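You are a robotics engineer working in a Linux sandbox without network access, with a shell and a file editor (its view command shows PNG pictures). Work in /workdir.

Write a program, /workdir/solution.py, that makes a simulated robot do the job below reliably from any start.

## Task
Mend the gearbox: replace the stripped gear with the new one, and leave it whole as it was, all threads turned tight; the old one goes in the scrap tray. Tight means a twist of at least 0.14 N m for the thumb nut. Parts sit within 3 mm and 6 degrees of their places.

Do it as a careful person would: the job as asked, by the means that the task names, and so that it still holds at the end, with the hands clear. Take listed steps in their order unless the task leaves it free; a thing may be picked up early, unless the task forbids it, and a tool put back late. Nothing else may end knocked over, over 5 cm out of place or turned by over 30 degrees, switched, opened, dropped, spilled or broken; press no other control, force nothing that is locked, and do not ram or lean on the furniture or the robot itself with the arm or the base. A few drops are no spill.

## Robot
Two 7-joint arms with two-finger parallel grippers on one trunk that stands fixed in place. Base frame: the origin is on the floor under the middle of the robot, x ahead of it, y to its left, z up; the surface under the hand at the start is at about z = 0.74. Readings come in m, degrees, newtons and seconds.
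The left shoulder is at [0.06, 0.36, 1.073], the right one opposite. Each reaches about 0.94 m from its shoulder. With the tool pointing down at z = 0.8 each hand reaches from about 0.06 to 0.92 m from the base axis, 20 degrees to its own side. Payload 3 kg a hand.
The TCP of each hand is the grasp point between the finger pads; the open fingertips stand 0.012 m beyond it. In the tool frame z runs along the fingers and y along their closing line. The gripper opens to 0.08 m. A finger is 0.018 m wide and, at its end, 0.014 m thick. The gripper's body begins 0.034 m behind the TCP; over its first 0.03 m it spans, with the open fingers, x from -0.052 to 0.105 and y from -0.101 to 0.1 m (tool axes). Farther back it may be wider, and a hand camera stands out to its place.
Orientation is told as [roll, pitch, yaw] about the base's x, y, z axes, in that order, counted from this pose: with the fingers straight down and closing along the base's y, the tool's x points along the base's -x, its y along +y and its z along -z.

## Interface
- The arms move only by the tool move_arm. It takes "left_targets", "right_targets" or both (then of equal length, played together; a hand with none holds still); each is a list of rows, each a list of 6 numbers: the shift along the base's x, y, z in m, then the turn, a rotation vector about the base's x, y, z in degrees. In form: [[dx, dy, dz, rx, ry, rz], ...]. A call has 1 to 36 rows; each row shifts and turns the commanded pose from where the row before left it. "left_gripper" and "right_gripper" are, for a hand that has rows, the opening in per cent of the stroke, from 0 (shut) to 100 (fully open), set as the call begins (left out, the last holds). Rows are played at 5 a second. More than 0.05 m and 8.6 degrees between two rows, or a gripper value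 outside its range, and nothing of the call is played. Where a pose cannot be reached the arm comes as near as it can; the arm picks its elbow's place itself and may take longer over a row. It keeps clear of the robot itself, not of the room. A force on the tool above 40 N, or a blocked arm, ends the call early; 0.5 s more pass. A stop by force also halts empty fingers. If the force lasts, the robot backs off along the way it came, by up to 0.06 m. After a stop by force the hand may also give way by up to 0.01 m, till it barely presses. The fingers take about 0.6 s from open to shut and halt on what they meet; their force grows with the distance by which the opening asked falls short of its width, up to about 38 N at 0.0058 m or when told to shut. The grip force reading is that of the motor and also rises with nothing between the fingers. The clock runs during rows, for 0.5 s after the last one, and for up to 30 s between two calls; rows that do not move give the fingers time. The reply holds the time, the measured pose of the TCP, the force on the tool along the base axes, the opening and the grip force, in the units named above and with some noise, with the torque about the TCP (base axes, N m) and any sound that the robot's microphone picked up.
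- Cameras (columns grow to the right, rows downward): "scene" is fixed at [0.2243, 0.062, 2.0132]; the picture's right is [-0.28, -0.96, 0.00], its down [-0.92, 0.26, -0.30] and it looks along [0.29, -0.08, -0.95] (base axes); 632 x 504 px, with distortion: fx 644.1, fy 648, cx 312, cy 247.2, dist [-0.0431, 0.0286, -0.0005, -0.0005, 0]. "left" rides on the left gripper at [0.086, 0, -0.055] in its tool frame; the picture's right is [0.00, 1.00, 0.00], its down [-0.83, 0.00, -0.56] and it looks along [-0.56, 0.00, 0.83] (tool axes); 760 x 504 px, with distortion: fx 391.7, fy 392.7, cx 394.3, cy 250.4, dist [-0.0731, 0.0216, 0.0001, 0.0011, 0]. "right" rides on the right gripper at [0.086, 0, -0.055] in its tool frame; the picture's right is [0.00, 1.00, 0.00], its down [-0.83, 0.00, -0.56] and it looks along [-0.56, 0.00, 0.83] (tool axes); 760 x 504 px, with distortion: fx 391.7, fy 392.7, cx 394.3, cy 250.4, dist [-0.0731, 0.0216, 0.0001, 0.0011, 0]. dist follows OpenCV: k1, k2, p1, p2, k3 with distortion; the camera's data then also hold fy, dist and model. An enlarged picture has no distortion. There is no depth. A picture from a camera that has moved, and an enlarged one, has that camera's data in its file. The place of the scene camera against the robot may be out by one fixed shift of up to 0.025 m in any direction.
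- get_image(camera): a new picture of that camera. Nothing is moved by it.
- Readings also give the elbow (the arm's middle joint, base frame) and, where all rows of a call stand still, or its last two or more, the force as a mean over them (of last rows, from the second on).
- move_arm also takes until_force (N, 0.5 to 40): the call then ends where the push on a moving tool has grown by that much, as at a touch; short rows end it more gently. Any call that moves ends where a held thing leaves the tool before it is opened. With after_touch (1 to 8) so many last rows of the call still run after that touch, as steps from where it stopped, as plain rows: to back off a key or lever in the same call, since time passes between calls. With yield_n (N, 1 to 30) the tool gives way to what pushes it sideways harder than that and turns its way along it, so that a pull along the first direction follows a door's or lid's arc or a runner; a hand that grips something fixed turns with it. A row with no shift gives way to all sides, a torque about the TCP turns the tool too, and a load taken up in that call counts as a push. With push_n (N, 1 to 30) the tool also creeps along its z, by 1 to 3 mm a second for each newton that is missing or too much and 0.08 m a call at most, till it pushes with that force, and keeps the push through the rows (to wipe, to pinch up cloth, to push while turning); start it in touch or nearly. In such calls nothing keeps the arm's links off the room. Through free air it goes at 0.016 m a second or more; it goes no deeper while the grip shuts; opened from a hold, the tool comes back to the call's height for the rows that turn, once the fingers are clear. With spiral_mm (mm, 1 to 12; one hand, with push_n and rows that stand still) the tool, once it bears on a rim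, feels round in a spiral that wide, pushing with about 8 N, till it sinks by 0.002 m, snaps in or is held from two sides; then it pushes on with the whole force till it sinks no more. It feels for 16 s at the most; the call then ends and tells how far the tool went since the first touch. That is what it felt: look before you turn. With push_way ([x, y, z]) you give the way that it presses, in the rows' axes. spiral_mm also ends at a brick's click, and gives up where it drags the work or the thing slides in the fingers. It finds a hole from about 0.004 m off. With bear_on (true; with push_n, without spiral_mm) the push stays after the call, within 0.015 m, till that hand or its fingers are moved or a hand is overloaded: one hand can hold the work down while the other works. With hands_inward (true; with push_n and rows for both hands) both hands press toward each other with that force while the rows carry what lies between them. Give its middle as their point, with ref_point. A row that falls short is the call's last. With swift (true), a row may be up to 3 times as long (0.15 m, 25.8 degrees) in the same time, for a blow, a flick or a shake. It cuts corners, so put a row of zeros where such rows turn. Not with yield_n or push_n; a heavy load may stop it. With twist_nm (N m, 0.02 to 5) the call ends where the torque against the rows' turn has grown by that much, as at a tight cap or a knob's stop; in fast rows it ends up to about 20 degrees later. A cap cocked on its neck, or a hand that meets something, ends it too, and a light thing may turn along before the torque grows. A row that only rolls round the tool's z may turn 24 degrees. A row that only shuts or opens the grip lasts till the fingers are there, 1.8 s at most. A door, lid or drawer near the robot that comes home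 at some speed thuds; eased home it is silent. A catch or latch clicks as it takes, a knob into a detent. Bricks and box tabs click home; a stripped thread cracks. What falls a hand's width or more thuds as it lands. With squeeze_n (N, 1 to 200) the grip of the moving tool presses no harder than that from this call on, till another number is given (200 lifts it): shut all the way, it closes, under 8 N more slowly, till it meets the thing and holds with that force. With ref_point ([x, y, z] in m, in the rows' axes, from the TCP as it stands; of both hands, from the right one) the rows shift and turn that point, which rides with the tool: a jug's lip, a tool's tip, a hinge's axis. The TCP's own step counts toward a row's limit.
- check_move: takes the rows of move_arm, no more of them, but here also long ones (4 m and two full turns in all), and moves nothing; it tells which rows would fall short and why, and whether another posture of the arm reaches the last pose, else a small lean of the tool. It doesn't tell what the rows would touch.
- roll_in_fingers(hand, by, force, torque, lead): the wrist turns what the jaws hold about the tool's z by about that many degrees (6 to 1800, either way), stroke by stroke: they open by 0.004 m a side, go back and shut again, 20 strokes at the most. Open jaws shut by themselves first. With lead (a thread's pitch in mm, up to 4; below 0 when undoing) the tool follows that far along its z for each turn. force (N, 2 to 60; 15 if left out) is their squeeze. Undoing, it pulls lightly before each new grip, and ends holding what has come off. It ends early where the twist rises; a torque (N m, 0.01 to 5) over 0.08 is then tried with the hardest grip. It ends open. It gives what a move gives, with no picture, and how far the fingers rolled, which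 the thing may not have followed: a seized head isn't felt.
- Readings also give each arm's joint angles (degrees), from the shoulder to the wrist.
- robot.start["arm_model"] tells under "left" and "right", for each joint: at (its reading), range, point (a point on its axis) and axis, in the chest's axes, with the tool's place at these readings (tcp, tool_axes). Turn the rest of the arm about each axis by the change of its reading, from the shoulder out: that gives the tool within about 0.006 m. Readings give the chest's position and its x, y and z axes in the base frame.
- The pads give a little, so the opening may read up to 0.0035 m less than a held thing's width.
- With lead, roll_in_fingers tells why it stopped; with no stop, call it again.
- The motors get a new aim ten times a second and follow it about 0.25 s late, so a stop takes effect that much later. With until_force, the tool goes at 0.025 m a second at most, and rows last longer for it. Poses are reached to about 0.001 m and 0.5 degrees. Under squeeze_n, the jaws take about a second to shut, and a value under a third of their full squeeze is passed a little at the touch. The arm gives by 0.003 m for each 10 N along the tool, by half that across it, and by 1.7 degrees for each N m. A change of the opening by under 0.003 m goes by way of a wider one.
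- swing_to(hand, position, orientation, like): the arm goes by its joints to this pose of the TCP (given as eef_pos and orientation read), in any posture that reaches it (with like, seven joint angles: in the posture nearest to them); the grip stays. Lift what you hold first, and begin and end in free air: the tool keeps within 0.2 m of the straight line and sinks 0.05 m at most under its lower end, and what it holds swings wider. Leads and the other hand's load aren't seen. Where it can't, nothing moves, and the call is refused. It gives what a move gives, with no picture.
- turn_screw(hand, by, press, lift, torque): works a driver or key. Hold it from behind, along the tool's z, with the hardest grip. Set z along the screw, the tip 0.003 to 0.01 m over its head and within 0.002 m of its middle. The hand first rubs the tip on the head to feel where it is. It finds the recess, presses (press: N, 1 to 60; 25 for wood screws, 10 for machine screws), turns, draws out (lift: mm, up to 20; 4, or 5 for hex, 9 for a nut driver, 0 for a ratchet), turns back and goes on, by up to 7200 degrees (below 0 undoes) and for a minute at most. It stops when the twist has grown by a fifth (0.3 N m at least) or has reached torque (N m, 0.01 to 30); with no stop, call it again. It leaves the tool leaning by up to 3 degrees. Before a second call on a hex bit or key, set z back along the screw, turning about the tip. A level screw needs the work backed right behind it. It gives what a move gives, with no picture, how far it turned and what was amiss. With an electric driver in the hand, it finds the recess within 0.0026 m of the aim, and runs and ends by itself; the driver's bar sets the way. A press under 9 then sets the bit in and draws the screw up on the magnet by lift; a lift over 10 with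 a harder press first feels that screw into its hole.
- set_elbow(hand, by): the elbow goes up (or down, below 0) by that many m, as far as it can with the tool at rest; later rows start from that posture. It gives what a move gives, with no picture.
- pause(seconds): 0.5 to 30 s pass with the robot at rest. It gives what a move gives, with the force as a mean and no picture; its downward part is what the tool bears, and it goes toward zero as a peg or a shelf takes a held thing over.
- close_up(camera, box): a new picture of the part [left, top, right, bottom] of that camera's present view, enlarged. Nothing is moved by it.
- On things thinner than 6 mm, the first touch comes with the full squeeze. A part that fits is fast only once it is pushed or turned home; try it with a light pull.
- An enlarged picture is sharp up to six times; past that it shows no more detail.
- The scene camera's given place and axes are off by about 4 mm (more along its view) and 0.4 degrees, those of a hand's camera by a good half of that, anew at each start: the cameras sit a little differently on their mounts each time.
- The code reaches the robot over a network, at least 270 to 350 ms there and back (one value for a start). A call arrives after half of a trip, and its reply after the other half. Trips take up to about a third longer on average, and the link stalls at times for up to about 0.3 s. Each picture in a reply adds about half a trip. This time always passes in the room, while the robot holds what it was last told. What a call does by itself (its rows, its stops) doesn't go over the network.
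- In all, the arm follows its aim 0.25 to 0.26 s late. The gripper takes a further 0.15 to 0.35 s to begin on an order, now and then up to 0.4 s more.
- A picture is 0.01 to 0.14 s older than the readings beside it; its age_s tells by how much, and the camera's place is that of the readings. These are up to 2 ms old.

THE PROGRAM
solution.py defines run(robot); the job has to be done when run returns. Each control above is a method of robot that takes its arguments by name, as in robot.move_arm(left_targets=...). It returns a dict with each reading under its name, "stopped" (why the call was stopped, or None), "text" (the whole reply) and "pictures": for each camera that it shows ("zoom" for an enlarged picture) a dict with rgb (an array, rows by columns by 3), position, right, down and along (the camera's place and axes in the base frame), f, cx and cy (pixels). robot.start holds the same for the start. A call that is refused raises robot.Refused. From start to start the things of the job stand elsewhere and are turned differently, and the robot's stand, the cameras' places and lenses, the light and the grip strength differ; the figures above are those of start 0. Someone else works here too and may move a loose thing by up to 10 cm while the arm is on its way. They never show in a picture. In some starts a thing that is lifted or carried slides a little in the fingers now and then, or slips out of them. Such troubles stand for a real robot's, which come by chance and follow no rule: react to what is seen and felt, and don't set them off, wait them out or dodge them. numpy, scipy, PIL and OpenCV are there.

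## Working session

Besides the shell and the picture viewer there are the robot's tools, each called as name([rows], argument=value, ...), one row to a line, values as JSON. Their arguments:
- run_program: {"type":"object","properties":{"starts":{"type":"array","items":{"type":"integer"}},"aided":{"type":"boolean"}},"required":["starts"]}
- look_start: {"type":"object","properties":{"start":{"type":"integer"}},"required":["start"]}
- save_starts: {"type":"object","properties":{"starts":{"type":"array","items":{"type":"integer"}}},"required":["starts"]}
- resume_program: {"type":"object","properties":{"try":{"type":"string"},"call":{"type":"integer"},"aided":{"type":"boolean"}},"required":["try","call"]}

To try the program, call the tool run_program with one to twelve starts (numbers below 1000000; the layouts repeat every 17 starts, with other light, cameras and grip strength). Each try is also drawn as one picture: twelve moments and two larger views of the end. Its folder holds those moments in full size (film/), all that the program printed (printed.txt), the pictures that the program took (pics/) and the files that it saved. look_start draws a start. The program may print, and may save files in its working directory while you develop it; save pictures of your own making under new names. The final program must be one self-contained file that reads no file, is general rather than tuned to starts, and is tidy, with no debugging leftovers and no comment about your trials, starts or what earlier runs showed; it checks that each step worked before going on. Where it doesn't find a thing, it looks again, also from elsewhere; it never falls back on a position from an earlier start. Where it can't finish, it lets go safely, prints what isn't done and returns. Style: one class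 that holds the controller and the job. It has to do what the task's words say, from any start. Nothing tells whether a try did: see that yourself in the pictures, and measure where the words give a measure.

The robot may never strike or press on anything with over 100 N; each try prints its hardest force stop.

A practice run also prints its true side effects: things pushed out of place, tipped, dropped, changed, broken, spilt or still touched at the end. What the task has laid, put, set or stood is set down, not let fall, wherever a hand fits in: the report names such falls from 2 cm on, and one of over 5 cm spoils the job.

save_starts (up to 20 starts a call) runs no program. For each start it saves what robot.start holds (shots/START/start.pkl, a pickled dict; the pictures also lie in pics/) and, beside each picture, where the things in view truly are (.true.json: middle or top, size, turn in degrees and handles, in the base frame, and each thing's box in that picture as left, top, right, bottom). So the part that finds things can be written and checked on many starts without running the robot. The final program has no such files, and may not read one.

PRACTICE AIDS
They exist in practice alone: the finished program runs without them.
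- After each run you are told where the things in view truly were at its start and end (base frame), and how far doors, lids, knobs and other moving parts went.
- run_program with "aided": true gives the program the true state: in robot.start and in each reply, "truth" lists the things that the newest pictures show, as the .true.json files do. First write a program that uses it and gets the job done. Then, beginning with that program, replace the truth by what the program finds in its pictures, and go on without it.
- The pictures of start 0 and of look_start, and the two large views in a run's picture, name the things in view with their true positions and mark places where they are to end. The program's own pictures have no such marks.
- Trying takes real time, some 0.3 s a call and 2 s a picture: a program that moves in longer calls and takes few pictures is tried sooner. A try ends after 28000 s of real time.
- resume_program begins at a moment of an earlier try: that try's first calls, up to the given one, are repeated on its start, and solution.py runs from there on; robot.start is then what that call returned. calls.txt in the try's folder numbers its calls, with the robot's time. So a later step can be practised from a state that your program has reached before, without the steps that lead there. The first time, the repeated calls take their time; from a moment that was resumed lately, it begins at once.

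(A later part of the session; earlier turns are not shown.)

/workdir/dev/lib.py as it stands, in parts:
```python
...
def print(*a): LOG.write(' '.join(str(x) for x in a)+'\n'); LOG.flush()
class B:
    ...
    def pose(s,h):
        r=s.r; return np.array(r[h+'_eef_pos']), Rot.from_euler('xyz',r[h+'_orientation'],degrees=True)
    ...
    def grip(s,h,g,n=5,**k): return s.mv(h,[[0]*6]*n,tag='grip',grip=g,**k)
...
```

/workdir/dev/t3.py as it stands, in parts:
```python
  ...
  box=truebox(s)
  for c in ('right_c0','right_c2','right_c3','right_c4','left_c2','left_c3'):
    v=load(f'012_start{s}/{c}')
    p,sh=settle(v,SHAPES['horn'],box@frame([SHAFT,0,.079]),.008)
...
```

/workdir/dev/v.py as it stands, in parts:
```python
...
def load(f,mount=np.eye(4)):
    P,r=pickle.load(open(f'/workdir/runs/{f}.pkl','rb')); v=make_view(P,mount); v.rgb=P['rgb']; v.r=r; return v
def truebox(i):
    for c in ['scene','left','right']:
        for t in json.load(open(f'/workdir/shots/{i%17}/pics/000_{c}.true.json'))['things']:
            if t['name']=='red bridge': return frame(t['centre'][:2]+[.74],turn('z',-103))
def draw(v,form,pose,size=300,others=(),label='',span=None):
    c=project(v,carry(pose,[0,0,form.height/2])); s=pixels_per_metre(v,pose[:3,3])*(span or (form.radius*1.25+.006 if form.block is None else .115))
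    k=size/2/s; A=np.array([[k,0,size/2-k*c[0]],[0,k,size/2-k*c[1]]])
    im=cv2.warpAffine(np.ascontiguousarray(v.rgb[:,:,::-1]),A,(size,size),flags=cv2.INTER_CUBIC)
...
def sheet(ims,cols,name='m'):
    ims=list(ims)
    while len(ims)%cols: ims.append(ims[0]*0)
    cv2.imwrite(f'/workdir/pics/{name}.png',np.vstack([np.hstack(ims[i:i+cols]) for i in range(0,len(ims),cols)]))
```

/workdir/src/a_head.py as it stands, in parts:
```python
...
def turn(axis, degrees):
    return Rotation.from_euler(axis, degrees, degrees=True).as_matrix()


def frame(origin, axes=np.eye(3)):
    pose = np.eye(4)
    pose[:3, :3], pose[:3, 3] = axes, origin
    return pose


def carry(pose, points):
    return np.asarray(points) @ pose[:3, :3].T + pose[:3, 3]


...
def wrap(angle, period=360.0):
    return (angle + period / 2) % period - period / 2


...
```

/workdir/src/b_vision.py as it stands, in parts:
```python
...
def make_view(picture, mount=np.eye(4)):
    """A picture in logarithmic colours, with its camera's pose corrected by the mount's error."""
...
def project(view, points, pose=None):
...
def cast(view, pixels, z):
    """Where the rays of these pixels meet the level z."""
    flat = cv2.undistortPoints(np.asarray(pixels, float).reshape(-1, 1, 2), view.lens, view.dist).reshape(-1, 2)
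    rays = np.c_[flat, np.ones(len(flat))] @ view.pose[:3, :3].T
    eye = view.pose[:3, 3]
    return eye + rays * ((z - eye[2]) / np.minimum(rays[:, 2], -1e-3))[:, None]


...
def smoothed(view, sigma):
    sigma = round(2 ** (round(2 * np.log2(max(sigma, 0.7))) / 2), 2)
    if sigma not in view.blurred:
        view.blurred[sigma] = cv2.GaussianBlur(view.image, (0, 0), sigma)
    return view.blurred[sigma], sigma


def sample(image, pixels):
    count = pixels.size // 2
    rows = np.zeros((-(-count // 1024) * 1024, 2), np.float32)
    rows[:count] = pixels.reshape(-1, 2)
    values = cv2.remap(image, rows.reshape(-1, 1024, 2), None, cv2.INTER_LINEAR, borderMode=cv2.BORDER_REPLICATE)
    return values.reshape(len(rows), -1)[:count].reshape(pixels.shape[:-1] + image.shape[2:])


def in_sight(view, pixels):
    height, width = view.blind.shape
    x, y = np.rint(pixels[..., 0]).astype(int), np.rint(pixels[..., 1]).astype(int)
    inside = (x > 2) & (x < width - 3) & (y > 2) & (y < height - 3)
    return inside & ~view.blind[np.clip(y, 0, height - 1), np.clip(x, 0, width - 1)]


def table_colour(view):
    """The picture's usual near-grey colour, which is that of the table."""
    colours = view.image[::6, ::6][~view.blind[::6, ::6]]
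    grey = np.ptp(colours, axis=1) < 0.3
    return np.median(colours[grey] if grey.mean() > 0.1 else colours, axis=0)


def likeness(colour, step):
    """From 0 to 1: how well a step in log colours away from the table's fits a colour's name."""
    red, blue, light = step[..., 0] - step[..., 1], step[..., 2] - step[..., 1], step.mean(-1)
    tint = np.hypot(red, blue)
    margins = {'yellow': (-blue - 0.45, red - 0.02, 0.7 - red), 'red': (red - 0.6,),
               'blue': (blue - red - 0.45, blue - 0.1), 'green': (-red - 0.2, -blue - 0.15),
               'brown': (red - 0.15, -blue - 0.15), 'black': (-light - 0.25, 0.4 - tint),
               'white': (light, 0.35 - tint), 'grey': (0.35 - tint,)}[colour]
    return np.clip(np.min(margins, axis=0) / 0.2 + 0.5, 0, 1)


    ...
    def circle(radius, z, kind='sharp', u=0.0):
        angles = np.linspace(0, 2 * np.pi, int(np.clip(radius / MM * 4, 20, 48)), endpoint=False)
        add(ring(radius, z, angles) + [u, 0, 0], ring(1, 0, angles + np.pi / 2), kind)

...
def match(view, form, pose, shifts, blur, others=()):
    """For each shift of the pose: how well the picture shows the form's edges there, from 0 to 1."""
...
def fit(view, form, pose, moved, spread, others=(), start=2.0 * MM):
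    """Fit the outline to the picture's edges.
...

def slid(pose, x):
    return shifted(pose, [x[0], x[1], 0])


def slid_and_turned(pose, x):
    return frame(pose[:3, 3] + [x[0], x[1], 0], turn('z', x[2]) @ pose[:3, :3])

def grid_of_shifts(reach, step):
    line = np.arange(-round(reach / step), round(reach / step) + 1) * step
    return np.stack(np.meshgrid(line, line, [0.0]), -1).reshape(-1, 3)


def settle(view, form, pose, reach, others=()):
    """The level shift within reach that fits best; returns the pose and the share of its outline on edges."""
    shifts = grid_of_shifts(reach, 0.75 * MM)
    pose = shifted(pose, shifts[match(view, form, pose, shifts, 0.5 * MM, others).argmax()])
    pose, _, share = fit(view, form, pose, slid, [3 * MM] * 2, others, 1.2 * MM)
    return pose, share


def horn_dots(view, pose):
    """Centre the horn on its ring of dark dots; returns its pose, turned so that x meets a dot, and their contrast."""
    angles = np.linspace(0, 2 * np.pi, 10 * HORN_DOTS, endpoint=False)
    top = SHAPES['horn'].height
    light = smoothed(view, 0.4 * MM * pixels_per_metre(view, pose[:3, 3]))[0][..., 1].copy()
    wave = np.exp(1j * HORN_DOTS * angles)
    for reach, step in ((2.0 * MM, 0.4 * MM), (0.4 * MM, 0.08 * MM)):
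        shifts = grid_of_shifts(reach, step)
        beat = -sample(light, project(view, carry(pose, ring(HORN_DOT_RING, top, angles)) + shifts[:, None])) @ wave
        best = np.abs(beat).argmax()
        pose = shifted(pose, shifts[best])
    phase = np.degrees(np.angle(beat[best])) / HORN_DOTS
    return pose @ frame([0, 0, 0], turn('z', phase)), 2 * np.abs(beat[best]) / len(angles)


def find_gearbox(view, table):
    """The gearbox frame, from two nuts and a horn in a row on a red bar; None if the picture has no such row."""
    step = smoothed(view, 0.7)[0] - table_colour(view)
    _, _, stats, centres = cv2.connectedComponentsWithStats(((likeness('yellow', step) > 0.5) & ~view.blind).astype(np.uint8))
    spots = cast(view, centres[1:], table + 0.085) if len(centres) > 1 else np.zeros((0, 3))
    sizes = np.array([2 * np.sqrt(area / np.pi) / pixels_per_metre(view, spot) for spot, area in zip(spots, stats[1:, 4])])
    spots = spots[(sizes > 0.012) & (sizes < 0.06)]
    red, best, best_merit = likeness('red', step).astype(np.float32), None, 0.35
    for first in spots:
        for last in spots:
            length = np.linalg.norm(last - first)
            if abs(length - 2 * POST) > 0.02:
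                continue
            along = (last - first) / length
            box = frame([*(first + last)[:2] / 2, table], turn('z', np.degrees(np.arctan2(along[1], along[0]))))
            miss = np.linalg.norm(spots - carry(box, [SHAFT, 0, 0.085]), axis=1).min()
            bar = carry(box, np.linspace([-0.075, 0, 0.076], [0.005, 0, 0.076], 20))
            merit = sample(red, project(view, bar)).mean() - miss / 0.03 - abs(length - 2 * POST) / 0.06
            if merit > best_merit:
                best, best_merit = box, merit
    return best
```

```bash
cd /workdir; python - <<'E'
import pickle,numpy as np,glob
exec(open('/workdir/dev/v.py').read())
def tcp(r,h): return frame(r[h+'_eef_pos'],Rotation.from_euler('xyz',r[h+'_orientation'],degrees=True).as_matrix()@TOOL_DOWN)
N=frame([.086,0,-.055],Rotation.from_euler('xyz',[-34.2,0,90],degrees=True).as_matrix())
for s in (0,4,9):
  for h in ('left','right'):
    out=[]
    for c in ('survey','c0','c1','c2','c3','c4','c5'):
        P,r=pickle.load(open(f'runs/012_start{s}/{h}_{c}.pkl','rb')); v=make_view(P); C=tcp(r,h)@N
        out.append(str(np.round((v.given-C)[:3,3]*1e3,1)))
    print(s,h,*out)
for s in range(0,17,2):
    r=pickle.load(open(f'shots/{s}/start.pkl','rb'))
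    print(s,*[(make_view(r['pictures'][h]).given-tcp(r,h)@N)[:3,3]*1e3 for h in ('left','right')])
E
sed -n 1,12p runs/012_start4/calls.txt | cut -c1-220; cat runs/012_start4/log.txt | cut -c1-120 | head -20
```

```text
0 left [ 0.5 -0.6 -1.4] [ 0.9  0.2 -1.4] [ 0.6 -0.1 -1.6] [ 0.8 -0.2 -1.7] [-0.  -0.6 -1.6] [ 0.2  0.1 -1.1] [ 0.6 -0.8 -1.6]
0 right [ 1.2  0.7 -0. ] [ 0.6  1.  -1.2] [ 0.8  0.9 -1.1] [ 0.5  0.7 -1.1] [ 0.2  1.3 -0.8] [ 0.1  1.1 -1.3] [ 0.8  1.4 -0.2]
4 left [ 0.4 -0.2 -1.2] [ 0.4 -0.1 -1.9] [-0.2 -0.7 -1.3] [ 0.  -0.6 -1.3] [ 0.  -1.2 -0.7] [-0.1 -0.5 -2.6] [ 0.1 -0.8 -0.9]
4 right [ 1.6 -1.1 -0.7] [ 1.2  0.  -1.1] [ 1.4  0.1 -1.1] [ 0.9 -0.3 -0.7] [ 1.1  0.1 -1.2] [ 0.6 -0.1 -0.8] [ 1.3  0.6 -0.5]
9 left [ 0.2 -0.3 -1.2] [ 0.5 -0.5 -1.3] [ 0.4 -0.1 -1.3] [ 0.3 -0.7 -1.4] [-0.2 -1.1 -0.9] [-0.2 -0.1 -1.4] [ 0.2 -1.1 -1.3]
9 right [ 1.4 -0.4 -0.8] [ 1.2 -0.2 -0.9] [ 0.9 -0.3 -1.6] [ 1.1 -0.5 -0.6] [ 0.2  0.2 -0.4] [ 0.5 -0.1 -0.8] [ 1.4  0.7 -0.4]
0 [ 1.  -0.4 -1.4] [ 0.9  1.  -0.7]
2 [ 0.3 -0.6 -1.7] [ 1.1 -0.6 -1. ]
4 [ 0.5 -0.5 -1.2] [ 1.2 -0.1 -0.6]
6 [ 0.7 -0.4 -1.6] [ 1.6  0.5 -0.6]
8 [ 0.1 -0.1 -1.4] [-0.1 -0.8 -0.7]
10 [ 0.7  0.1 -1.3] [ 0.6  0.6 -1. ]
12 [ 0.8  0.3 -1.4] [ 0.   1.  -0.6]
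14 [ 0.8  0.2 -1.4] [-0.6  0.6 -0.5]
16 [ 0.8  0.2 -1.4] [-0.1  0.5 -0.6]
1 1.6 s move_arm
2 3.0 s move_arm
3 3.3 s get_image
4 3.9 s get_image
5 4.4 s get_image
6 6.8 s move_arm
7 7.2 s get_image
8 9.5 s move_arm
9 9.8 s get_image
10 11.5 s move_arm
11 11.8 s get_image
12 15.4 s move_arm
go 1.6 l [-219.7 -189.8 1051.2] y-13.0 F[0 0 0] T0.01 w79.9 
go 3.0 r [ 219.1 -191.1 1049.5] y-13.2 F[ 0 -1  0] T0.02 w79.8 
  truth left_survey red bridge [  0.   0. 810.] y-103.0 t0
  truth right_survey red bridge [  0.   0. 810.] y-103.0 t0
  truth scene red bridge [  0.   0. 810.] y-103.0 t0
go 6.8 l [-59.2 -60.5 899.2] y-13.0 F[-1 -1  0] T0.01 w79.9 
  truth left_c0 red bridge [  0.   0. 810.] y-103.0 t0
go 9.5 l [-81.9  -3.6 945.7] y-13.0 F[ 0  1 -1] T0.02 w79.9  left hand out of reach, approached as far as the arm can: r
  truth left_c1 red bridge [  0.   0. 810.] y-103.0 t0
go 11.5 l [-83.7  -5.  911.2] y-13.0 F[-1  0  0] T-0.04 w79.9 
  truth left_c2 red bridge [  0.   0. 810.] y-103.0 t0
go 15.4 l [-84.5  -0.7 888.6] y-103.2 F[0 0 0] T0.01 w79.9 
  truth left_c3 red bridge [  0.   0. 810.] y-103.0 t0
go 19.2 l [-83.9  -4.2 911.7] y168.1 F[0 1 0] T-0.03 w79.9 
  truth left_c4 red bridge [  0.   0. 810.] y-103.0 t0
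go 23.0 l [-199.7 -100.6 1000.1] y-102.9 F[0 0 0] T-0.03 w79.9 
  truth left_c5 red bridge [  0.   0. 810.] y-103.0 t0
go 26.9 l [-299.4 -188.7 1000.1] y-13.0 F[-1  0  1] T0.0 w79.9 
go 29.1 r [ 60.9 -59.4 900.9] y-13.0 F[0 0 1] T0.0 w79.8 
  truth right_c0 red bridge [  0.   0. 810.] y-103.0 t0
```

```bash
cd /workdir; cat > dev/t5.py <<'E'
exec(open('/workdir/dev/v.py').read())
def small(x): return frame(x[:3],Rotation.from_rotvec(x[3:6]).as_matrix())
def tcp(r,h): return frame(r[h+'_eef_pos'],Rotation.from_euler('xyz',r[h+'_orientation'],degrees=True).as_matrix()@TOOL_DOWN)
N=frame([.086,0,-.055],Rotation.from_euler('xyz',[-34.2,0,90],degrees=True).as_matrix())
D=pickle.load(open('/tmp/D.pkl','rb'))
def solve(s,hand,mode):
  M=[m for m in D[s] if m[0]==hand]; box=truebox(s)
  G={}
  for m in M:
    if m[1] not in G:
      R=tcp(pickle.load(open(f'runs/012_start{s}/{hand}_{m[1]}.pkl','rb'))[1],hand)@N
      G[m[1]]={'given':m[3],'read':R,'mix':frame(R[:3,3],m[3][:3,:3])}[mode]
  sp=np.array(([.002,.002,.004]+[.005]*3)+[.01,.01,.005,.05])
  def res(y,raw=False):
    x=y*sp; B=frame(box[:3,3]+x[6:9],turn('z',np.degrees(x[9]))@box[:3,:3]); out=[]
    pts=[[.0329,0,.092],[-.0918,0,.0876],[.0918,0,.0876]]
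    for h,c,i,g,L,d,px,ppm,sh,k in M:
      v=Record(lens=L,dist=d,pose=G[c]@small(x[:6]))
      e=project(v,carry(B,pts[i]))-px
      out+=list(e/ppm*1e3 if raw else e/np.hypot(.3,ppm*.0001))
    return np.r_[out,y] if not raw else np.array(out).reshape(-1,2)
  r=least_squares(res,np.zeros(len(sp)),loss='soft_l1',f_scale=2); x=r.x*sp
  e=res(r.x,True)
  print(s,hand[0],mode.ljust(5),x[:3]*1e3,np.degrees(x[3:6]),'box',x[6:9]*1e3,np.degrees(x[9]).round(2),'rms',np.sqrt((e**2).mean()).round(2))
for s in D:
  for h in ('left','right'):
    for mode in ('given','read'): solve(s,h,mode)
E
python dev/t5.py
```

```text
0 l given [ 0.01  2.5  -2.54] [-0.21  0.13 -0.28] box [0.57 0.3  0.2 ] 0.47 rms 0.25
0 l read  [ 0.29  2.21 -1.45] [-0.31  0.04 -0.05] box [-0.17  0.29  1.12] 0.2 rms 0.49
0 r given [-1.81 -0.41 -1.18] [-0.19 -0.13  0.14] box [ 0.22  1.05 -0.59] 0.29 rms 0.15
0 r read  [-2.31  0.33 -2.51] [-0.18  0.02 -0.2 ] box [-0.87  0.15  1.22] 0.78 rms 0.27
3 l given [-0.98 -1.01 -0.38] [-0.02  0.23 -0.09] box [-0.09  0.21 -0.7 ] 0.3 rms 0.18
3 l read  [-0.68 -0.24 -0.67] [-0.04  0.14  0.  ] box [-0.08  0.84  1.44] 0.16 rms 0.4
3 r given [ 1.74 -0.34  1.71] [-0.43  0.15  0.17] box [0.44 0.33 0.  ] 0.46 rms 0.13
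3 r read  [ 0.9  -1.72  3.88] [-0.44  0.35  0.09] box [-0.4   0.62 -1.93] 0.67 rms 0.39
4 l given [-0.38  0.95  4.63] [-0.05 -0.03 -0.1 ] box [ 0.26  0.11 -0.62] 0.41 rms 0.09
4 l read  [ 0.1  -0.5   6.28] [-0.23 -0.15 -0.17] box [-0.06  0.88 -0.8 ] 0.45 rms 0.37
4 r given [-1.77  0.92 -0.54] [-0.12  0.16  0.16] box [ 0.63  0.13 -0.4 ] 0.4 rms 0.16
4 r read  [-2.24  1.39 -1.17] [-0.17  0.36  0.01] box [-0.96  0.51  1.07] 0.63 rms 0.36
5 l given [ 1.59 -1.6   3.5 ] [-0.12  0.18 -0.26] box [-0.07 -0.04 -1.21] 0.35 rms 0.1
5 l read  [ 1.8  -1.35  3.64] [-0.27  0.07 -0.16] box [-0.09  0.35  0.67] 0.25 rms 0.61
5 r given [ 1.95 -2.95  0.33] [-0.29  0.34 -0.16] box [ 0.83  0.01 -0.41] 0.24 rms 0.23
5 r read  [ 1.86 -3.16  0.52] [-0.39  0.38 -0.49] box [-0.78  0.23 -0.24] 0.69 rms 0.32
9 l given [ 0.86 -0.01 -0.31] [-0.05  0.13 -0.01] box [-0.23  0.21 -1.13] 0.27 rms 0.12
9 l read  [ 1.31  0.58 -0.01] [-0.07  0.11 -0.14] box [-0.23  0.65  0.53] 0.29 rms 0.39
9 r given [ 3.57 -0.29  6.02] [0.19 0.04 0.07] box [ 0.59  0.12 -0.31] 0.43 rms 0.2
9 r read  [ 3.17 -0.68  7.23] [ 0.22  0.21 -0.19] box [-0.57  0.4  -0.97] 0.63 rms 0.46
14 l given [0.24 1.45 1.6 ] [-0.05 -0.06 -0.15] box [ 0.23  0.52 -0.47] 0.34 rms 0.16
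14 l read  [0.42 1.03 2.47] [-0.14 -0.12 -0.2 ] box [-0.29  0.21  0.36] 0.25 rms 0.32
14 r given [-0.91  0.26  0.04] [-0.27 -0.01  0.05] box [-1.25  0.44 -0.31] 0.34 rms 0.13
14 r read  [-2.11  0.92  0.14] [-0.21  0.2  -0.25] box [-0.57 -0.37  0.65] 0.65 rms 0.38
```

```bash
cd /workdir; cat > dev/t7.py <<'E'
exec(open('/workdir/dev/v.py').read())
sift=cv2.SIFT_create(3000)
for s in (0,3,4,5,9,14):
  box=truebox(s); pts=[]
  for a,b in (('right_c0','left_c0'),('right_survey','left_survey'),('right_c0','right_survey'),('left_c0','left_survey')):
    A,B=load(f'012_start{s}/{a}'),load(f'012_start{s}/{b}')
    ka,da=sift.detectAndCompute(cv2.resize(A.rgb,None,fx=2,fy=2),None); kb,db=sift.detectAndCompute(cv2.resize(B.rgb,None,fx=2,fy=2),None)
    for m,n in cv2.BFMatcher().knnMatch(da,db,k=2):
      if m.distance>.75*n.distance: continue
      o=[V.pose[:3,3] for V in (A,B)]; d=[cast(V,[np.array(k.pt)/2-.25],.5)[0]-V.pose[:3,3] for V,k in ((A,ka[m.queryIdx]),(B,kb[m.trainIdx]))]
      t=np.linalg.lstsq(np.c_[d[0],-d[1]],o[1]-o[0],rcond=None)[0]; p,q=o[0]+t[0]*d[0],o[1]+t[1]*d[1]
      if np.linalg.norm(p-q)<.006 and t.min()>.1: pts.append(carry(np.linalg.inv(box),(p+q)/2))
  P=np.array(pts); P=P[(P[:,1]>.07)&(P[:,1]<.45)&(abs(P[:,0])<.3)&(P[:,2]>0.005)]
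  r=least_squares(lambda x:P[:,1]-x[0]-x[1]*P[:,0]-x[2]*P[:,2],[.15,0,1],loss='cauchy',f_scale=.004)
  print(s,len(P),'foot v',r.x[0].round(3),'slope u',r.x[1].round(2),'dv/dz',r.x[2].round(2),'zmax',np.percentile(P[abs(r.fun)<.005,2],98).round(3))
for s in range(17):
  T={}
  for c in ['scene','left','right']:
    for t in json.load(open(f'/workdir/shots/{s}/pics/000_{c}.true.json'))['things']: T[t['name']]=t
  box=truebox(s); I=np.linalg.inv(box); g=T.get('new gear'); t=T.get('scrap tray')
  R=lambda p:[round(float(np.hypot(p[0]-.06,p[1]-y)),3) for y in (.36,-.36)]
  print(s,box[:2,3],'reach0',R(box[:3,3]),'gear',g and (carry(I,g['centre'])[:2].round(3).tolist(),R(g['centre'])),'tray',t and (carry(I,t['top'])[:2].round(3).tolist(),round(wrap(t['yaw']+103,180))))
E
python dev/t7.py
```

```text
0 393 foot v 0.193 slope u -0.06 dv/dz 0.61 zmax 0.126
3 540 foot v 0.145 slope u 0.35 dv/dz 0.6 zmax 0.13
4 386 foot v 0.174 slope u 0.23 dv/dz 0.59 zmax 0.136
5 440 foot v 0.152 slope u 0.29 dv/dz 0.59 zmax 0.132
9 338 foot v 0.162 slope u -0.09 dv/dz 0.57 zmax 0.128
14 321 foot v 0.181 slope u 0.1 dv/dz 0.59 zmax 0.128
0 [ 0.68 -0.  ] reach0 [0.713, 0.712] gear ([0.133, 0.082], [0.837, 0.698]) tray ([0.0, -0.148], 80)
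1 [ 0.68 -0.1 ] reach0 [0.769, 0.667] gear ([0.11, -0.092], [0.742, 0.53]) tray ([-0.187, 0.028], -34)
2 [ 0.72 -0.05] reach0 [0.782, 0.733] gear ([0.064, 0.113], [0.91, 0.792]) tray ([0.075, -0.133], 38)
3 [0.78 0.05] reach0 [0.78, 0.824] gear ([0.214, -0.101], [0.755, 0.61]) tray ([0.016, -0.105], 39)
4 [ 0.72 -0.05] reach0 [0.782, 0.733] gear ([0.125, 0.079], [0.902, 0.734]) tray ([0.032, -0.136], -45)
5 [ 0.62 -0.1 ] reach0 [0.729, 0.622] gear ([0.235, 0.041], [0.891, 0.552]) tray ([-0.023, -0.145], 55)
6 [0.78 0.05] reach0 [0.78, 0.824] gear ([0.199, -0.056], [0.788, 0.657]) tray ([0.017, -0.086], 3)Traceback (most recent call last):
  File "/workdir/dev/t7.py", line 22, in <module>
    print(s,box[:2,3],'reach0',R(box[:3,3]),'gear',g and (carry(I,g['centre'])[:2].round(3).tolist(),R(g['centre'])),'tray',t and (carry(I,t['top'])[:2].round(3).tolist(),round(wrap(t['yaw']+103,180))))
                                                                                                                                           ~^^^^^^^
KeyError: 'top'
```

```bash
cd /workdir; sed -i "s/^for s in (0,3,4,5,9,14):/for s in ():/; s/t\['top'\]/t.get('top',t.get('centre'))/" dev/t7.py; python dev/t7.py | tail -11; python - <<'E'
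import cv2,numpy as np
ims=[]
for s in (2,7,8,10,11,12,13,15,16):
    im=cv2.imread(f'/workdir/shots/{s}/pics/000_scene.png'); im=cv2.resize(im,(530,423)); cv2.putText(im,str(s),(5,20),0,.7,(0,255,255),2); ims.append(im)
cv2.imwrite('/workdir/pics/m.png',np.vstack([np.hstack(ims[i:i+3]) for i in (0,3,6)]))
E
```

```text
6 [0.78 0.05] reach0 [0.78, 0.824] gear ([0.199, -0.056], [0.788, 0.657]) tray ([0.017, -0.086], 3)
7 [ 0.62 -0.1 ] reach0 [0.729, 0.622] gear ([0.089, -0.082], [0.704, 0.503]) tray ([-0.18, -0.111], 0)
8 [0.68 0.05] reach0 [0.689, 0.739] gear ([0.192, -0.05], [0.715, 0.573]) tray ([0.066, -0.151], -83)
9 [ 0.78 -0.  ] reach0 [0.801, 0.8] gear ([0.149, -0.068], [0.787, 0.656]) tray ([-0.192, -0.006], -15)
10 [ 0.72 -0.1 ] reach0 [0.809, 0.714] gear ([0.168, -0.058], [0.837, 0.581]) tray ([-0.189, 0.001], -79)
11 [0.68 0.05] reach0 [0.689, 0.739] gear ([0.197, -0.032], [0.732, 0.584]) tray ([-0.148, -0.081], -73)
12 [ 0.68 -0.1 ] reach0 [0.769, 0.667] gear ([0.024, -0.092], [0.697, 0.58]) tray ([-0.16, -0.073], -15)
13 [ 0.72 -0.  ] reach0 [0.757, 0.756] gear ([0.078, -0.089], [0.699, 0.638]) tray ([-0.166, -0.067], 83)
14 [ 0.72 -0.  ] reach0 [0.757, 0.756] gear ([0.095, 0.083], [0.865, 0.766]) tray ([-0.004, -0.112], 25)
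15 [ 0.72 -0.05] reach0 [0.782, 0.733] gear ([0.094, -0.113], [0.716, 0.587]) tray ([-0.058, -0.132], -56)
16 [ 0.72 -0.  ] reach0 [0.757, 0.756] gear ([0.136, -0.086], [0.727, 0.603]) tray ([-0.18, -0.111], 0)
```

View /workdir/pics/m.png

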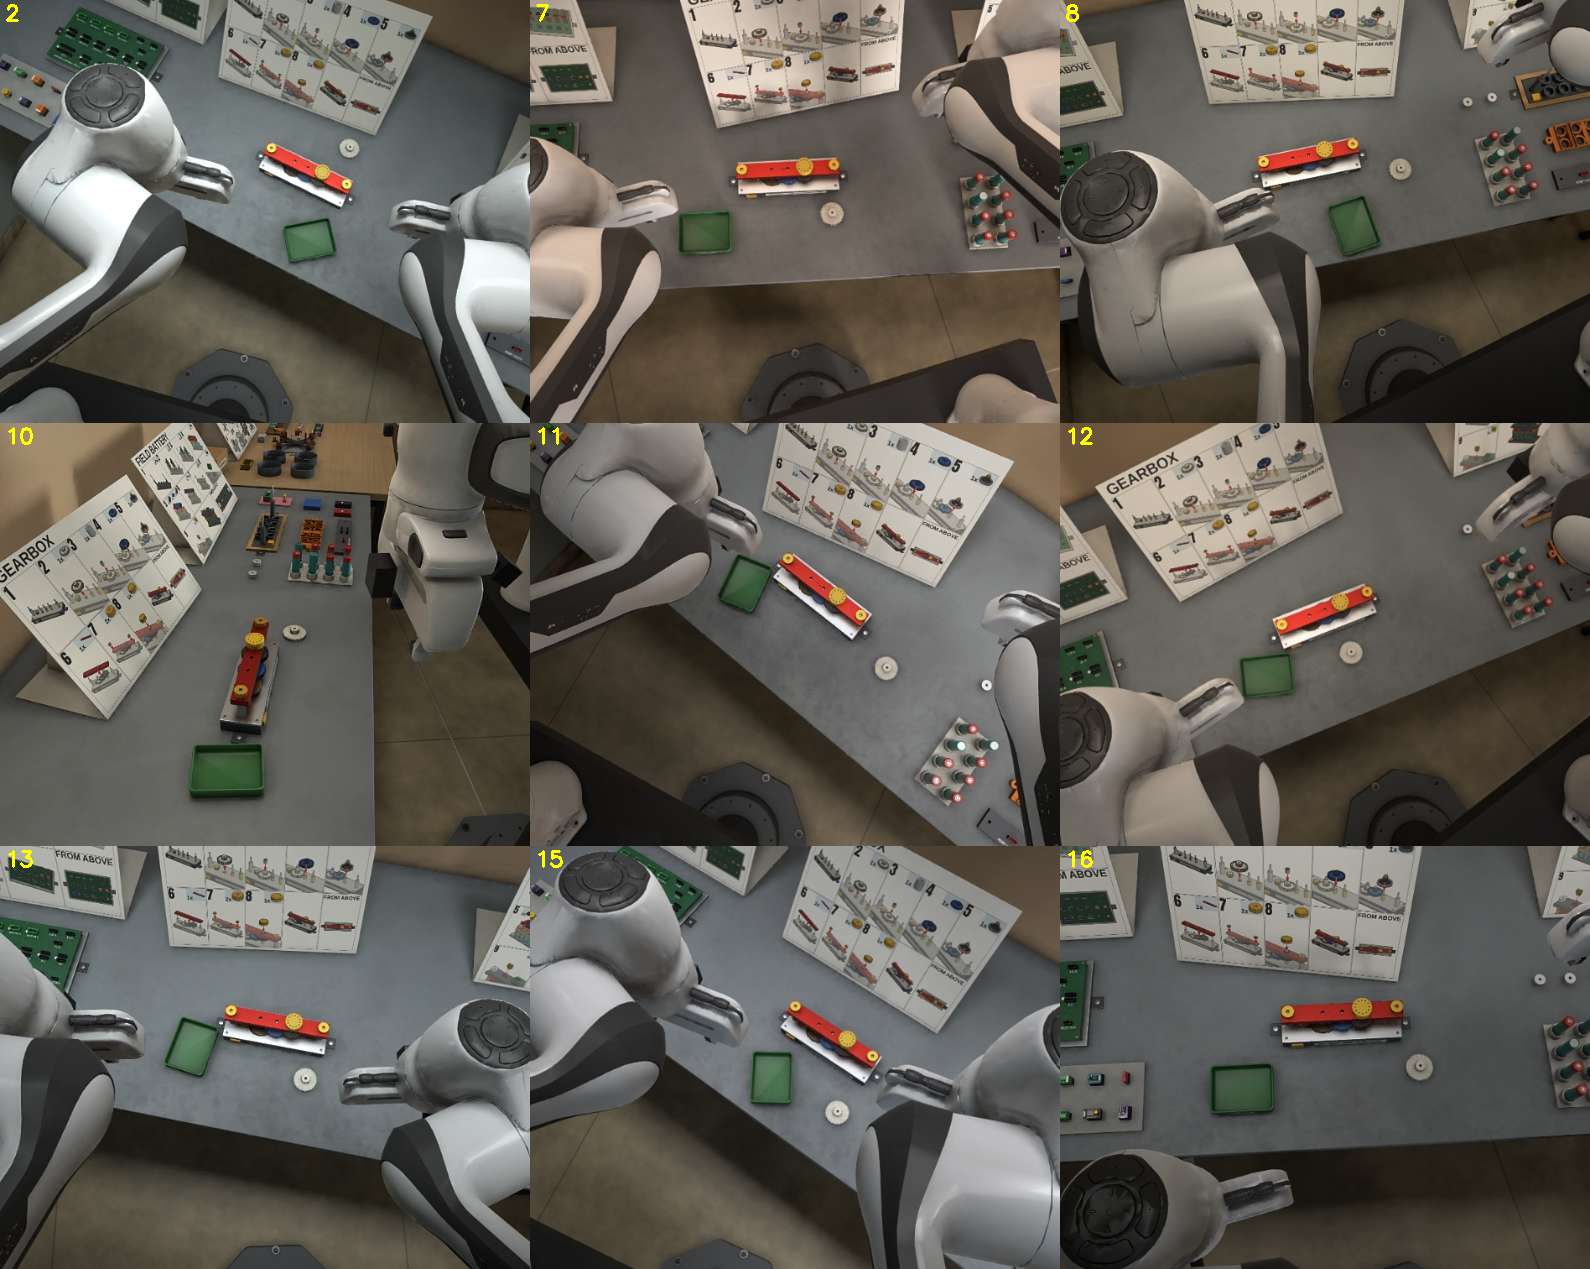

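```bash
cd /workdir; cat > src/a_head.py <<'E'
"""Replace the stripped gear of the gearbox and build the gearbox up again.

The gearbox frame has u along the bridge (toward the horn), v across it (away
from the robot) and z up from the table top.  A part's frame has its origin in
the middle of its underside.  Poses are 4 x 4 matrices; lengths are in metres.
"""
from types import SimpleNamespace as Record

import cv2
import numpy as np
from scipy.optimize import least_squares
from scipy.spatial.transform import Rotation

MM = 0.001
UP = np.array([0.0, 0.0, 1.0])

# The robot.
HANDS = ('left', 'right')
TOOL_DOWN = np.diag([-1.0, 1.0, -1.0])
CAMERA_AT = np.array([0.086, 0.0, -0.055])
FINGERTIP = 12 * MM
STROKE = 80 * MM
ARM_LENGTH, WRIST_ABOVE, WRIST_BEHIND = 0.718, 0.207, 0.088
SPIN_LIMIT = 144.0

# The bench and the gearbox.
TABLE_ABOUT = 0.74
TRAVEL_HEIGHT = 0.14
POST, SHAFT = 91.9 * MM, 32.9 * MM
TRAY_SIZE, TRAY_RIM, TRAY_FLOOR = (0.108, 0.084), 22 * MM, 4 * MM
HORN_DOTS, HORN_DOT_RING = 12, 12.7 * MM
THREAD_PITCH, THREAD_LENGTH = 0.8 * MM, 5 * MM
TIGHT_ENOUGH, TIGHT_AIM = 0.17, 0.22
MAP_CELL, MAP_CORNER, MAP_SIZE = 5 * MM, np.array([-0.55, -0.40]), (141, 221)


def shape(colour, grip, drums=(), bores=(), block=None):
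    """A part's form from sizes in mm.

    grip is (height of the TCP, width), drums are (radius, foot, top, kind of edge), bores are (u, radius, z),
    and a block is (half length, half width, height).
    """
    drums = [(r * MM, z0 * MM, z1 * MM, kind) for r, z0, z1, kind in drums]
    block = None if block is None else np.array(block) * MM
    return Record(colour=colour, grip=grip[0] * MM, width=grip[1] * MM, drums=drums, block=block,
                  bores=np.array(bores).reshape(-1, 3) * MM,
                  radius=max(drums)[0] if drums else block[1], height=drums[-1][2] if drums else block[2])


DISC, PINION = (23.1, 0, 8, 'toothed'), (7.9, 8, 18, 'faint')
HORN = shape('yellow', (14, 33.3), [(16.4, 0, 13, 'sharp')])
NUT = shape('yellow', (14.5, 20.6), [(7, 0, 2.5, 'faint'), (10.5, 2.5, 11.6, 'sharp')], [(0, 2.7, 11.6)])
BRIDGE = shape('red', (14, 29.8), block=(104, 15, 12),
               bores=[(-91.9, 2.8, 12), (-32.9, 2.8, 12), (0, 2.8, 12), (32.9, 9.5, 12), (91.9, 2.8, 12)])
OUTPUT_GEAR = shape('black', (23, 16.7), [DISC, (8.5, 8, 26, 'sharp'), (5, 26, 36, 'sharp')])
BLUE_GEAR = shape('blue', (21.5, 16.5), [DISC, PINION, (5.5, 18, 21, 'faint')], [(0, 2.8, 21)])
SLEEVE = shape('grey', (14, 11.6), [(6, 0, 12.4, 'sharp')], [(0, 3.2, 12.4)])
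OLD_GEAR = shape('brown', (21.5, 16.5), [DISC, PINION], [(0, 2.8, 18)])
NEW_GEAR = shape('white', (21.5, 16.5), [DISC, PINION], [(0, 2.8, 18)])

# Name, form, place along u, height of the seat and of the pin's tip (mm), in the order of taking apart.
PARTS = (('horn', HORN, SHAFT, 79, 88),
         ('right nut', NUT, POST, 76, 84.5),
         ('left nut', NUT, -POST, 76, 84.5),
         ('bridge', BRIDGE, 0.0, 64, 88),
         ('output gear', OUTPUT_GEAR, SHAFT, 52, 72),
         ('blue gear', BLUE_GEAR, 0.0, 42, 72),
         ('sleeve', SLEEVE, -SHAFT, 50, 72),
         ('stripped gear', OLD_GEAR, -SHAFT, 32, 72),
         ('new gear', NEW_GEAR, -SHAFT, 32, 72))


# ---------------------------------------------------------------- geometry

def turn(axis, degrees):
    return Rotation.from_euler(axis, degrees, degrees=True).as_matrix()


def frame(origin, axes=np.eye(3)):
    pose = np.eye(4)
    pose[:3, :3], pose[:3, 3] = axes, origin
    return pose


def carry(pose, points):
    return np.asarray(points) @ pose[:3, :3].T + pose[:3, 3]


def shifted(pose, by):
    return frame(pose[:3, 3] + by, pose[:3, :3])


def raised(pose, z):
    """The pose, moved up or down to the level z."""
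    return shifted(pose, UP * (z - pose[2, 3]))


def heading(pose):
    """Turn of a frame about the vertical, in degrees, read from its y axis."""
    return np.degrees(np.arctan2(-pose[0, 1], pose[1, 1]))


def tool_pose(position, yaw, pitch=0.0):
    return frame(position, turn('z', yaw) @ turn('y', pitch) @ TOOL_DOWN)


def wrap(angle, period=360.0):
    return (angle + period / 2) % period - period / 2


def apart(first, second):
    """Level distance between two poses."""
    return np.hypot(*(first - second)[:2, 3])


def ring(radius, z, angles):
    return np.stack([radius * np.cos(angles), radius * np.sin(angles), np.full(len(angles), z)], -1)


def lattice(xs, ys, step):
    """Level points that fill a rectangle."""
    lines = [np.linspace(*ends, int(round(abs(ends[1] - ends[0]) / step)) + 1) for ends in (xs, ys)]
    return np.stack(np.meshgrid(*lines, [0.0]), -1).reshape(-1, 3)


def grid_of_shifts(reach, step):
    ends = np.array([-1, 1]) * round(reach / step) * step
    return lattice(ends, ends, step)
E
python - <<'E'
s=open('/workdir/src/b_vision.py').read()
i=s.index("def grid_of_shifts"); j=s.index("def settle")
s=s[:i]+s[j:]
s=s.replace("    top = SHAPES['horn'].height\n","").replace("ring(HORN_DOT_RING, top, angles)","ring(HORN_DOT_RING, HORN.height, angles)")
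s=s.replace('''    pose, _, share = fit(view, form, pose, slid, [3 * MM] * 2, others, 1.2 * MM)
    return pose, share
''','''    spread = [3 * MM, 3 * MM, 1e-6 if form.block is None else 3.0]
    pose, _, share = fit(view, form, pose, slid_and_turned, spread, others, 1.2 * MM if form.block is None else 3 * MM)
    return pose, share
''')
s=s.replace('''def slid(pose, x):
    return shifted(pose, [x[0], x[1], 0])


''','')
s=s.replace('''def find_gearbox(view, table):
    """The gearbox frame, from two nuts and a horn in a row on a red bar; None if the picture has no such row."""
    step = smoothed(view, 0.7)[0] - table_colour(view)
    _, _, stats, centres = cv2.connectedComponentsWithStats(((likeness('yellow', step) > 0.5) & ~view.blind).astype(np.uint8))
''','''# ---------------------------------------------------------------- finding things

def find_gearbox(view, table):
    """The gearbox frame, from two nuts and a horn in a row on a red bar; None if the picture has no such row."""
    _, _, stats, centres = cv2.connectedComponentsWithStats((likeness(view, 'yellow') > 0.5).astype(np.uint8))
''')
s=s.replace("likeness('red', step).astype(np.float32), None","likeness(view, 'red'), None")
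s=s.replace('''def likeness(colour, step):
    """From 0 to 1: how well a step in log colours away from the table's fits a colour's name."""
''','''def likeness(view, colour):
    """For each pixel, from 0 to 1: how well its difference from the table's colour fits a colour's name."""
    step = smoothed(view, 0.7)[0] - table_colour(view)
''').replace("    return np.clip(np.min(margins, axis=0) / 0.2 + 0.5, 0, 1)\n","    return (np.clip(np.min(margins, axis=0) / 0.2 + 0.5, 0, 1) * ~view.blind).astype(np.float32)\n")
s+='''

def patches(view, colour, z):
    """Each patch of a colour, laid on the level z: the frame of the rectangle round it, its length and its width."""
    mask = cv2.morphologyEx((likeness(view, colour) > 0.5).astype(np.uint8), cv2.MORPH_CLOSE, np.ones((5, 5), np.uint8))
    for contour in cv2.findContours(mask, cv2.RETR_EXTERNAL, cv2.CHAIN_APPROX_NONE)[0]:
        if cv2.contourArea(contour) > 60:
            middle, (length, width), angle = cv2.minAreaRect(cast(view, contour, z)[:, :2].astype(np.float32))
            yield frame([*middle, z], turn('z', angle + 90 * (width > length))), max(length, width), min(length, width)


def find_tray(view, table):
    """The frame of the scrap tray, on the table; None unless the picture shows all of it."""
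    best, least = None, 0.016
    for pose, length, width in patches(view, 'green', table + TRAY_RIM):
        miss = max(abs(length - TRAY_SIZE[0] - 0.004), abs(width - TRAY_SIZE[1] - 0.004))
        rim = carry(pose, lattice(np.array([-0.48, 0.48]) * length, np.array([-0.48, 0.48]) * width, 0.01))
        if miss < least and in_sight(view, project(view, rim)).mean() > 0.97:
            best, least = raised(pose, table), miss
    return best


def face(form):
    """Points on the form's upper faces, where it shows its colour."""
    if form.block is not None:
        return lattice([-0.085, 0.085], [-0.011, 0.011], 0.022) + UP * form.height
    return ring(0.7 * form.radius, max(form.drums)[2], np.arange(12) * np.pi / 6)


def find_part(view, form, near, reach, allowed):
    """The best fit of an upright part on the level of the pose near, within reach of it and where allowed(places).

    Returns its pose and its merit, from 0 to 1.
    """
    colours, guesses = likeness(view, form.colour), [near]
    if form.block is not None:
        guesses = [frame(near[:3, 3], turn('z', half) @ pose[:3, :3]) for half in (0, 180)
                   for pose, length, width in patches(view, form.colour, near[2, 3] + form.height)
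                   if length > 0.1 and width > 0.015 and apart(pose, near) < reach + 0.06]
    best, best_merit = near, 0.0
    for guess in guesses:
        shifts = grid_of_shifts(reach, 2 * MM)
        shifts = shifts[allowed(guess[:3, 3] + shifts)]
        pixels = project(view, carry(guess, face(form)) + shifts[:, None])
        colour = (sample(colours, pixels) * in_sight(view, pixels)).mean(1)
        shifts, colour = shifts[colour > 0.55], colour[colour > 0.55]
        score = colour * match(view, form, guess, shifts, 0.8 * MM) if len(shifts) else np.zeros(1)
        for _ in range(4):
            index = score.argmax()
            if score[index] < 0.12:
                break
            pose, share = settle(view, form, shifted(guess, shifts[index]), 2.5 * MM)
            if share * colour[index] > best_merit:
                best, best_merit = pose, share * colour[index]
            score[np.linalg.norm(shifts - shifts[index], axis=1) < 8 * MM] = 0
    return best, best_merit


def bare_table(view):
    """The pixels that show nothing but the table top."""
    image = smoothed(view, 1.4)[0]
    step = image - table_colour(view)
    slope = np.sqrt(sum(cv2.Sobel(image, -1, *way, scale=1 / 8) ** 2 for way in ((1, 0), (0, 1))).sum(-1))
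    plain = (np.ptp(step, axis=-1) < 0.16) & ~view.blind
    plain &= slope < max(0.018, 3.5 * np.median(slope[plain])) if plain.any() else False
    plain = cv2.erode(plain.astype(np.uint8), np.ones((5, 5), np.uint8))
    count, labels, stats, _ = cv2.connectedComponentsWithStats(plain, connectivity=4)
    bare = np.zeros(plain.shape, np.uint8)
    for label in range(1, count):
        area = labels == label if stats[label, cv2.CC_STAT_AREA] > 0.04 * plain.size else None
        if area is not None and abs(np.median(step[area])) < 0.3:
            bare[area] = 1
    return cv2.dilate(cv2.morphologyEx(bare, cv2.MORPH_CLOSE, np.ones((3, 3), np.uint8)), np.ones((7, 7), np.uint8)) > 0


def finger_mask(view, tcp, width):
    """The pixels that the fingers cover at this opening."""
    mask = np.zeros(view.blind.shape, np.uint8)
    pad = [(x, y, z) for x in (0.0, 0.010) for y in (0.0, 0.016) for z in (-0.012, 0.013)]
    shank = [(x, y, z) for x in (-0.012, 0.012) for y, z in ((0.006, 0.012), (0.016, 0.012), (0.008, -0.034), (0.034, -0.034))]
    for side in (-1, 1):
        for corners in (pad, shank):
            pixels = project(view, carry(tcp, (np.array(corners) + [0, width / 2, 0]) * [1, side, 1]))
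            cv2.fillConvexPoly(mask, cv2.convexHull(pixels.astype(np.int32)), 1)
    return mask > 0
'''
open('/workdir/src/b_vision.py','w').write(s)
s=open('/workdir/dev/v.py').read()
s=s.replace("""    P,r=pickle.load(open(f'/workdir/runs/{f}.pkl','rb')); v=make_view(P,mount); v.rgb=P['rgb']; v.r=r; return v
""","""    P,r=pickle.load(open(f'/workdir/runs/{f}.pkl','rb')); v=make_view(P,mount); v.rgb=P['rgb']; v.r=r
    for h in HANDS:
        if np.linalg.norm(np.array(r[h+'_eef_pos'])-P['position'])<.11:
            v.tcp=tcp(r,h); v.tcp[:3,3]+=v.given[:3,3]-carry(v.tcp,CAMERA_AT); v.blind=finger_mask(v,v.tcp,r[h+'_grip_width'])
    return v
def tcp(r,h): return frame(r[h+'_eef_pos'],Rotation.from_euler('xyz',r[h+'_orientation'],degrees=True).as_matrix()@TOOL_DOWN)
def small(x): return frame(np.array(x[:3])*1e-3,Rotation.from_rotvec(x[3:6],degrees=True).as_matrix())
""").replace("turn('z',-103)","turn('z',-102.6)")
open('/workdir/dev/v.py','w').write(s)
E
cat > dev/t8.py <<'E'
exec(open('/workdir/dev/v.py').read())
ims=[]
for s in (0,3,5,14):
  for c in ('left_survey','right_survey','right_c2','left_c4'):
    v=load(f'012_start{s}/{c}'); t=time.time(); m=bare_table(v); t=time.time()-t
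    im=v.rgb[:,:,::-1].copy(); im[m]=im[m]*.5+np.array([0,90,90]); im[v.blind]=im[v.blind]*.5+np.array([100,0,0])
    tr=find_tray(v,.74)
    if tr is not None: cv2.polylines(im,[project(v,carry(tr,np.array([[-1,-1,0],[1,-1,0],[1,1,0],[-1,1,0]])*[.054,.042,0]+[0,0,.022])).astype(np.int32)],True,(255,0,255),2)
    box=truebox(s); t1=time.time(); p,me=find_part(v,NEW_GEAR,box@frame([.15,0,0]),.2,lambda q:np.ones(len(q),bool)); t1=time.time()-t1
    cv2.circle(im,tuple(project(v,p[:3,3]).astype(int).tolist()),30,(0,0,255),2)
    cv2.putText(im,f'{s} {c} {me:.2f} {t1:.1f}s',(5,30),0,1,(255,255,255),2); ims.append(cv2.resize(im,None,fx=.5,fy=.5,interpolation=cv2.INTER_AREA))
    if tr is not None: print(s,c,carry(np.linalg.inv(box),tr[:3,3])*1e3)
sheet(ims,4)
E
python dev/t8.py
```

```text
0 left_survey [  -7.02 -154.08    0.  ]
0 right_survey [   2.02 -151.03    0.  ]
0 left_c4 [  -5.06 -135.6     0.  ]
3 left_survey [  10.89 -107.66    0.  ]
3 right_survey [  22.31 -111.57    0.  ]
3 left_c4 [ 10.12 -99.28   0.  ]
5 left_survey [ -23.77 -149.16    0.  ]
5 right_survey [ -14.25 -145.61    0.  ]
5 left_c4 [ -29.35 -139.89    0.  ]
14 left_survey [ -10.76 -117.02    0.  ]
14 right_survey [  -0.64 -119.86    0.  ]
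14 left_c4 [  -8.55 -101.65    0.  ]
```

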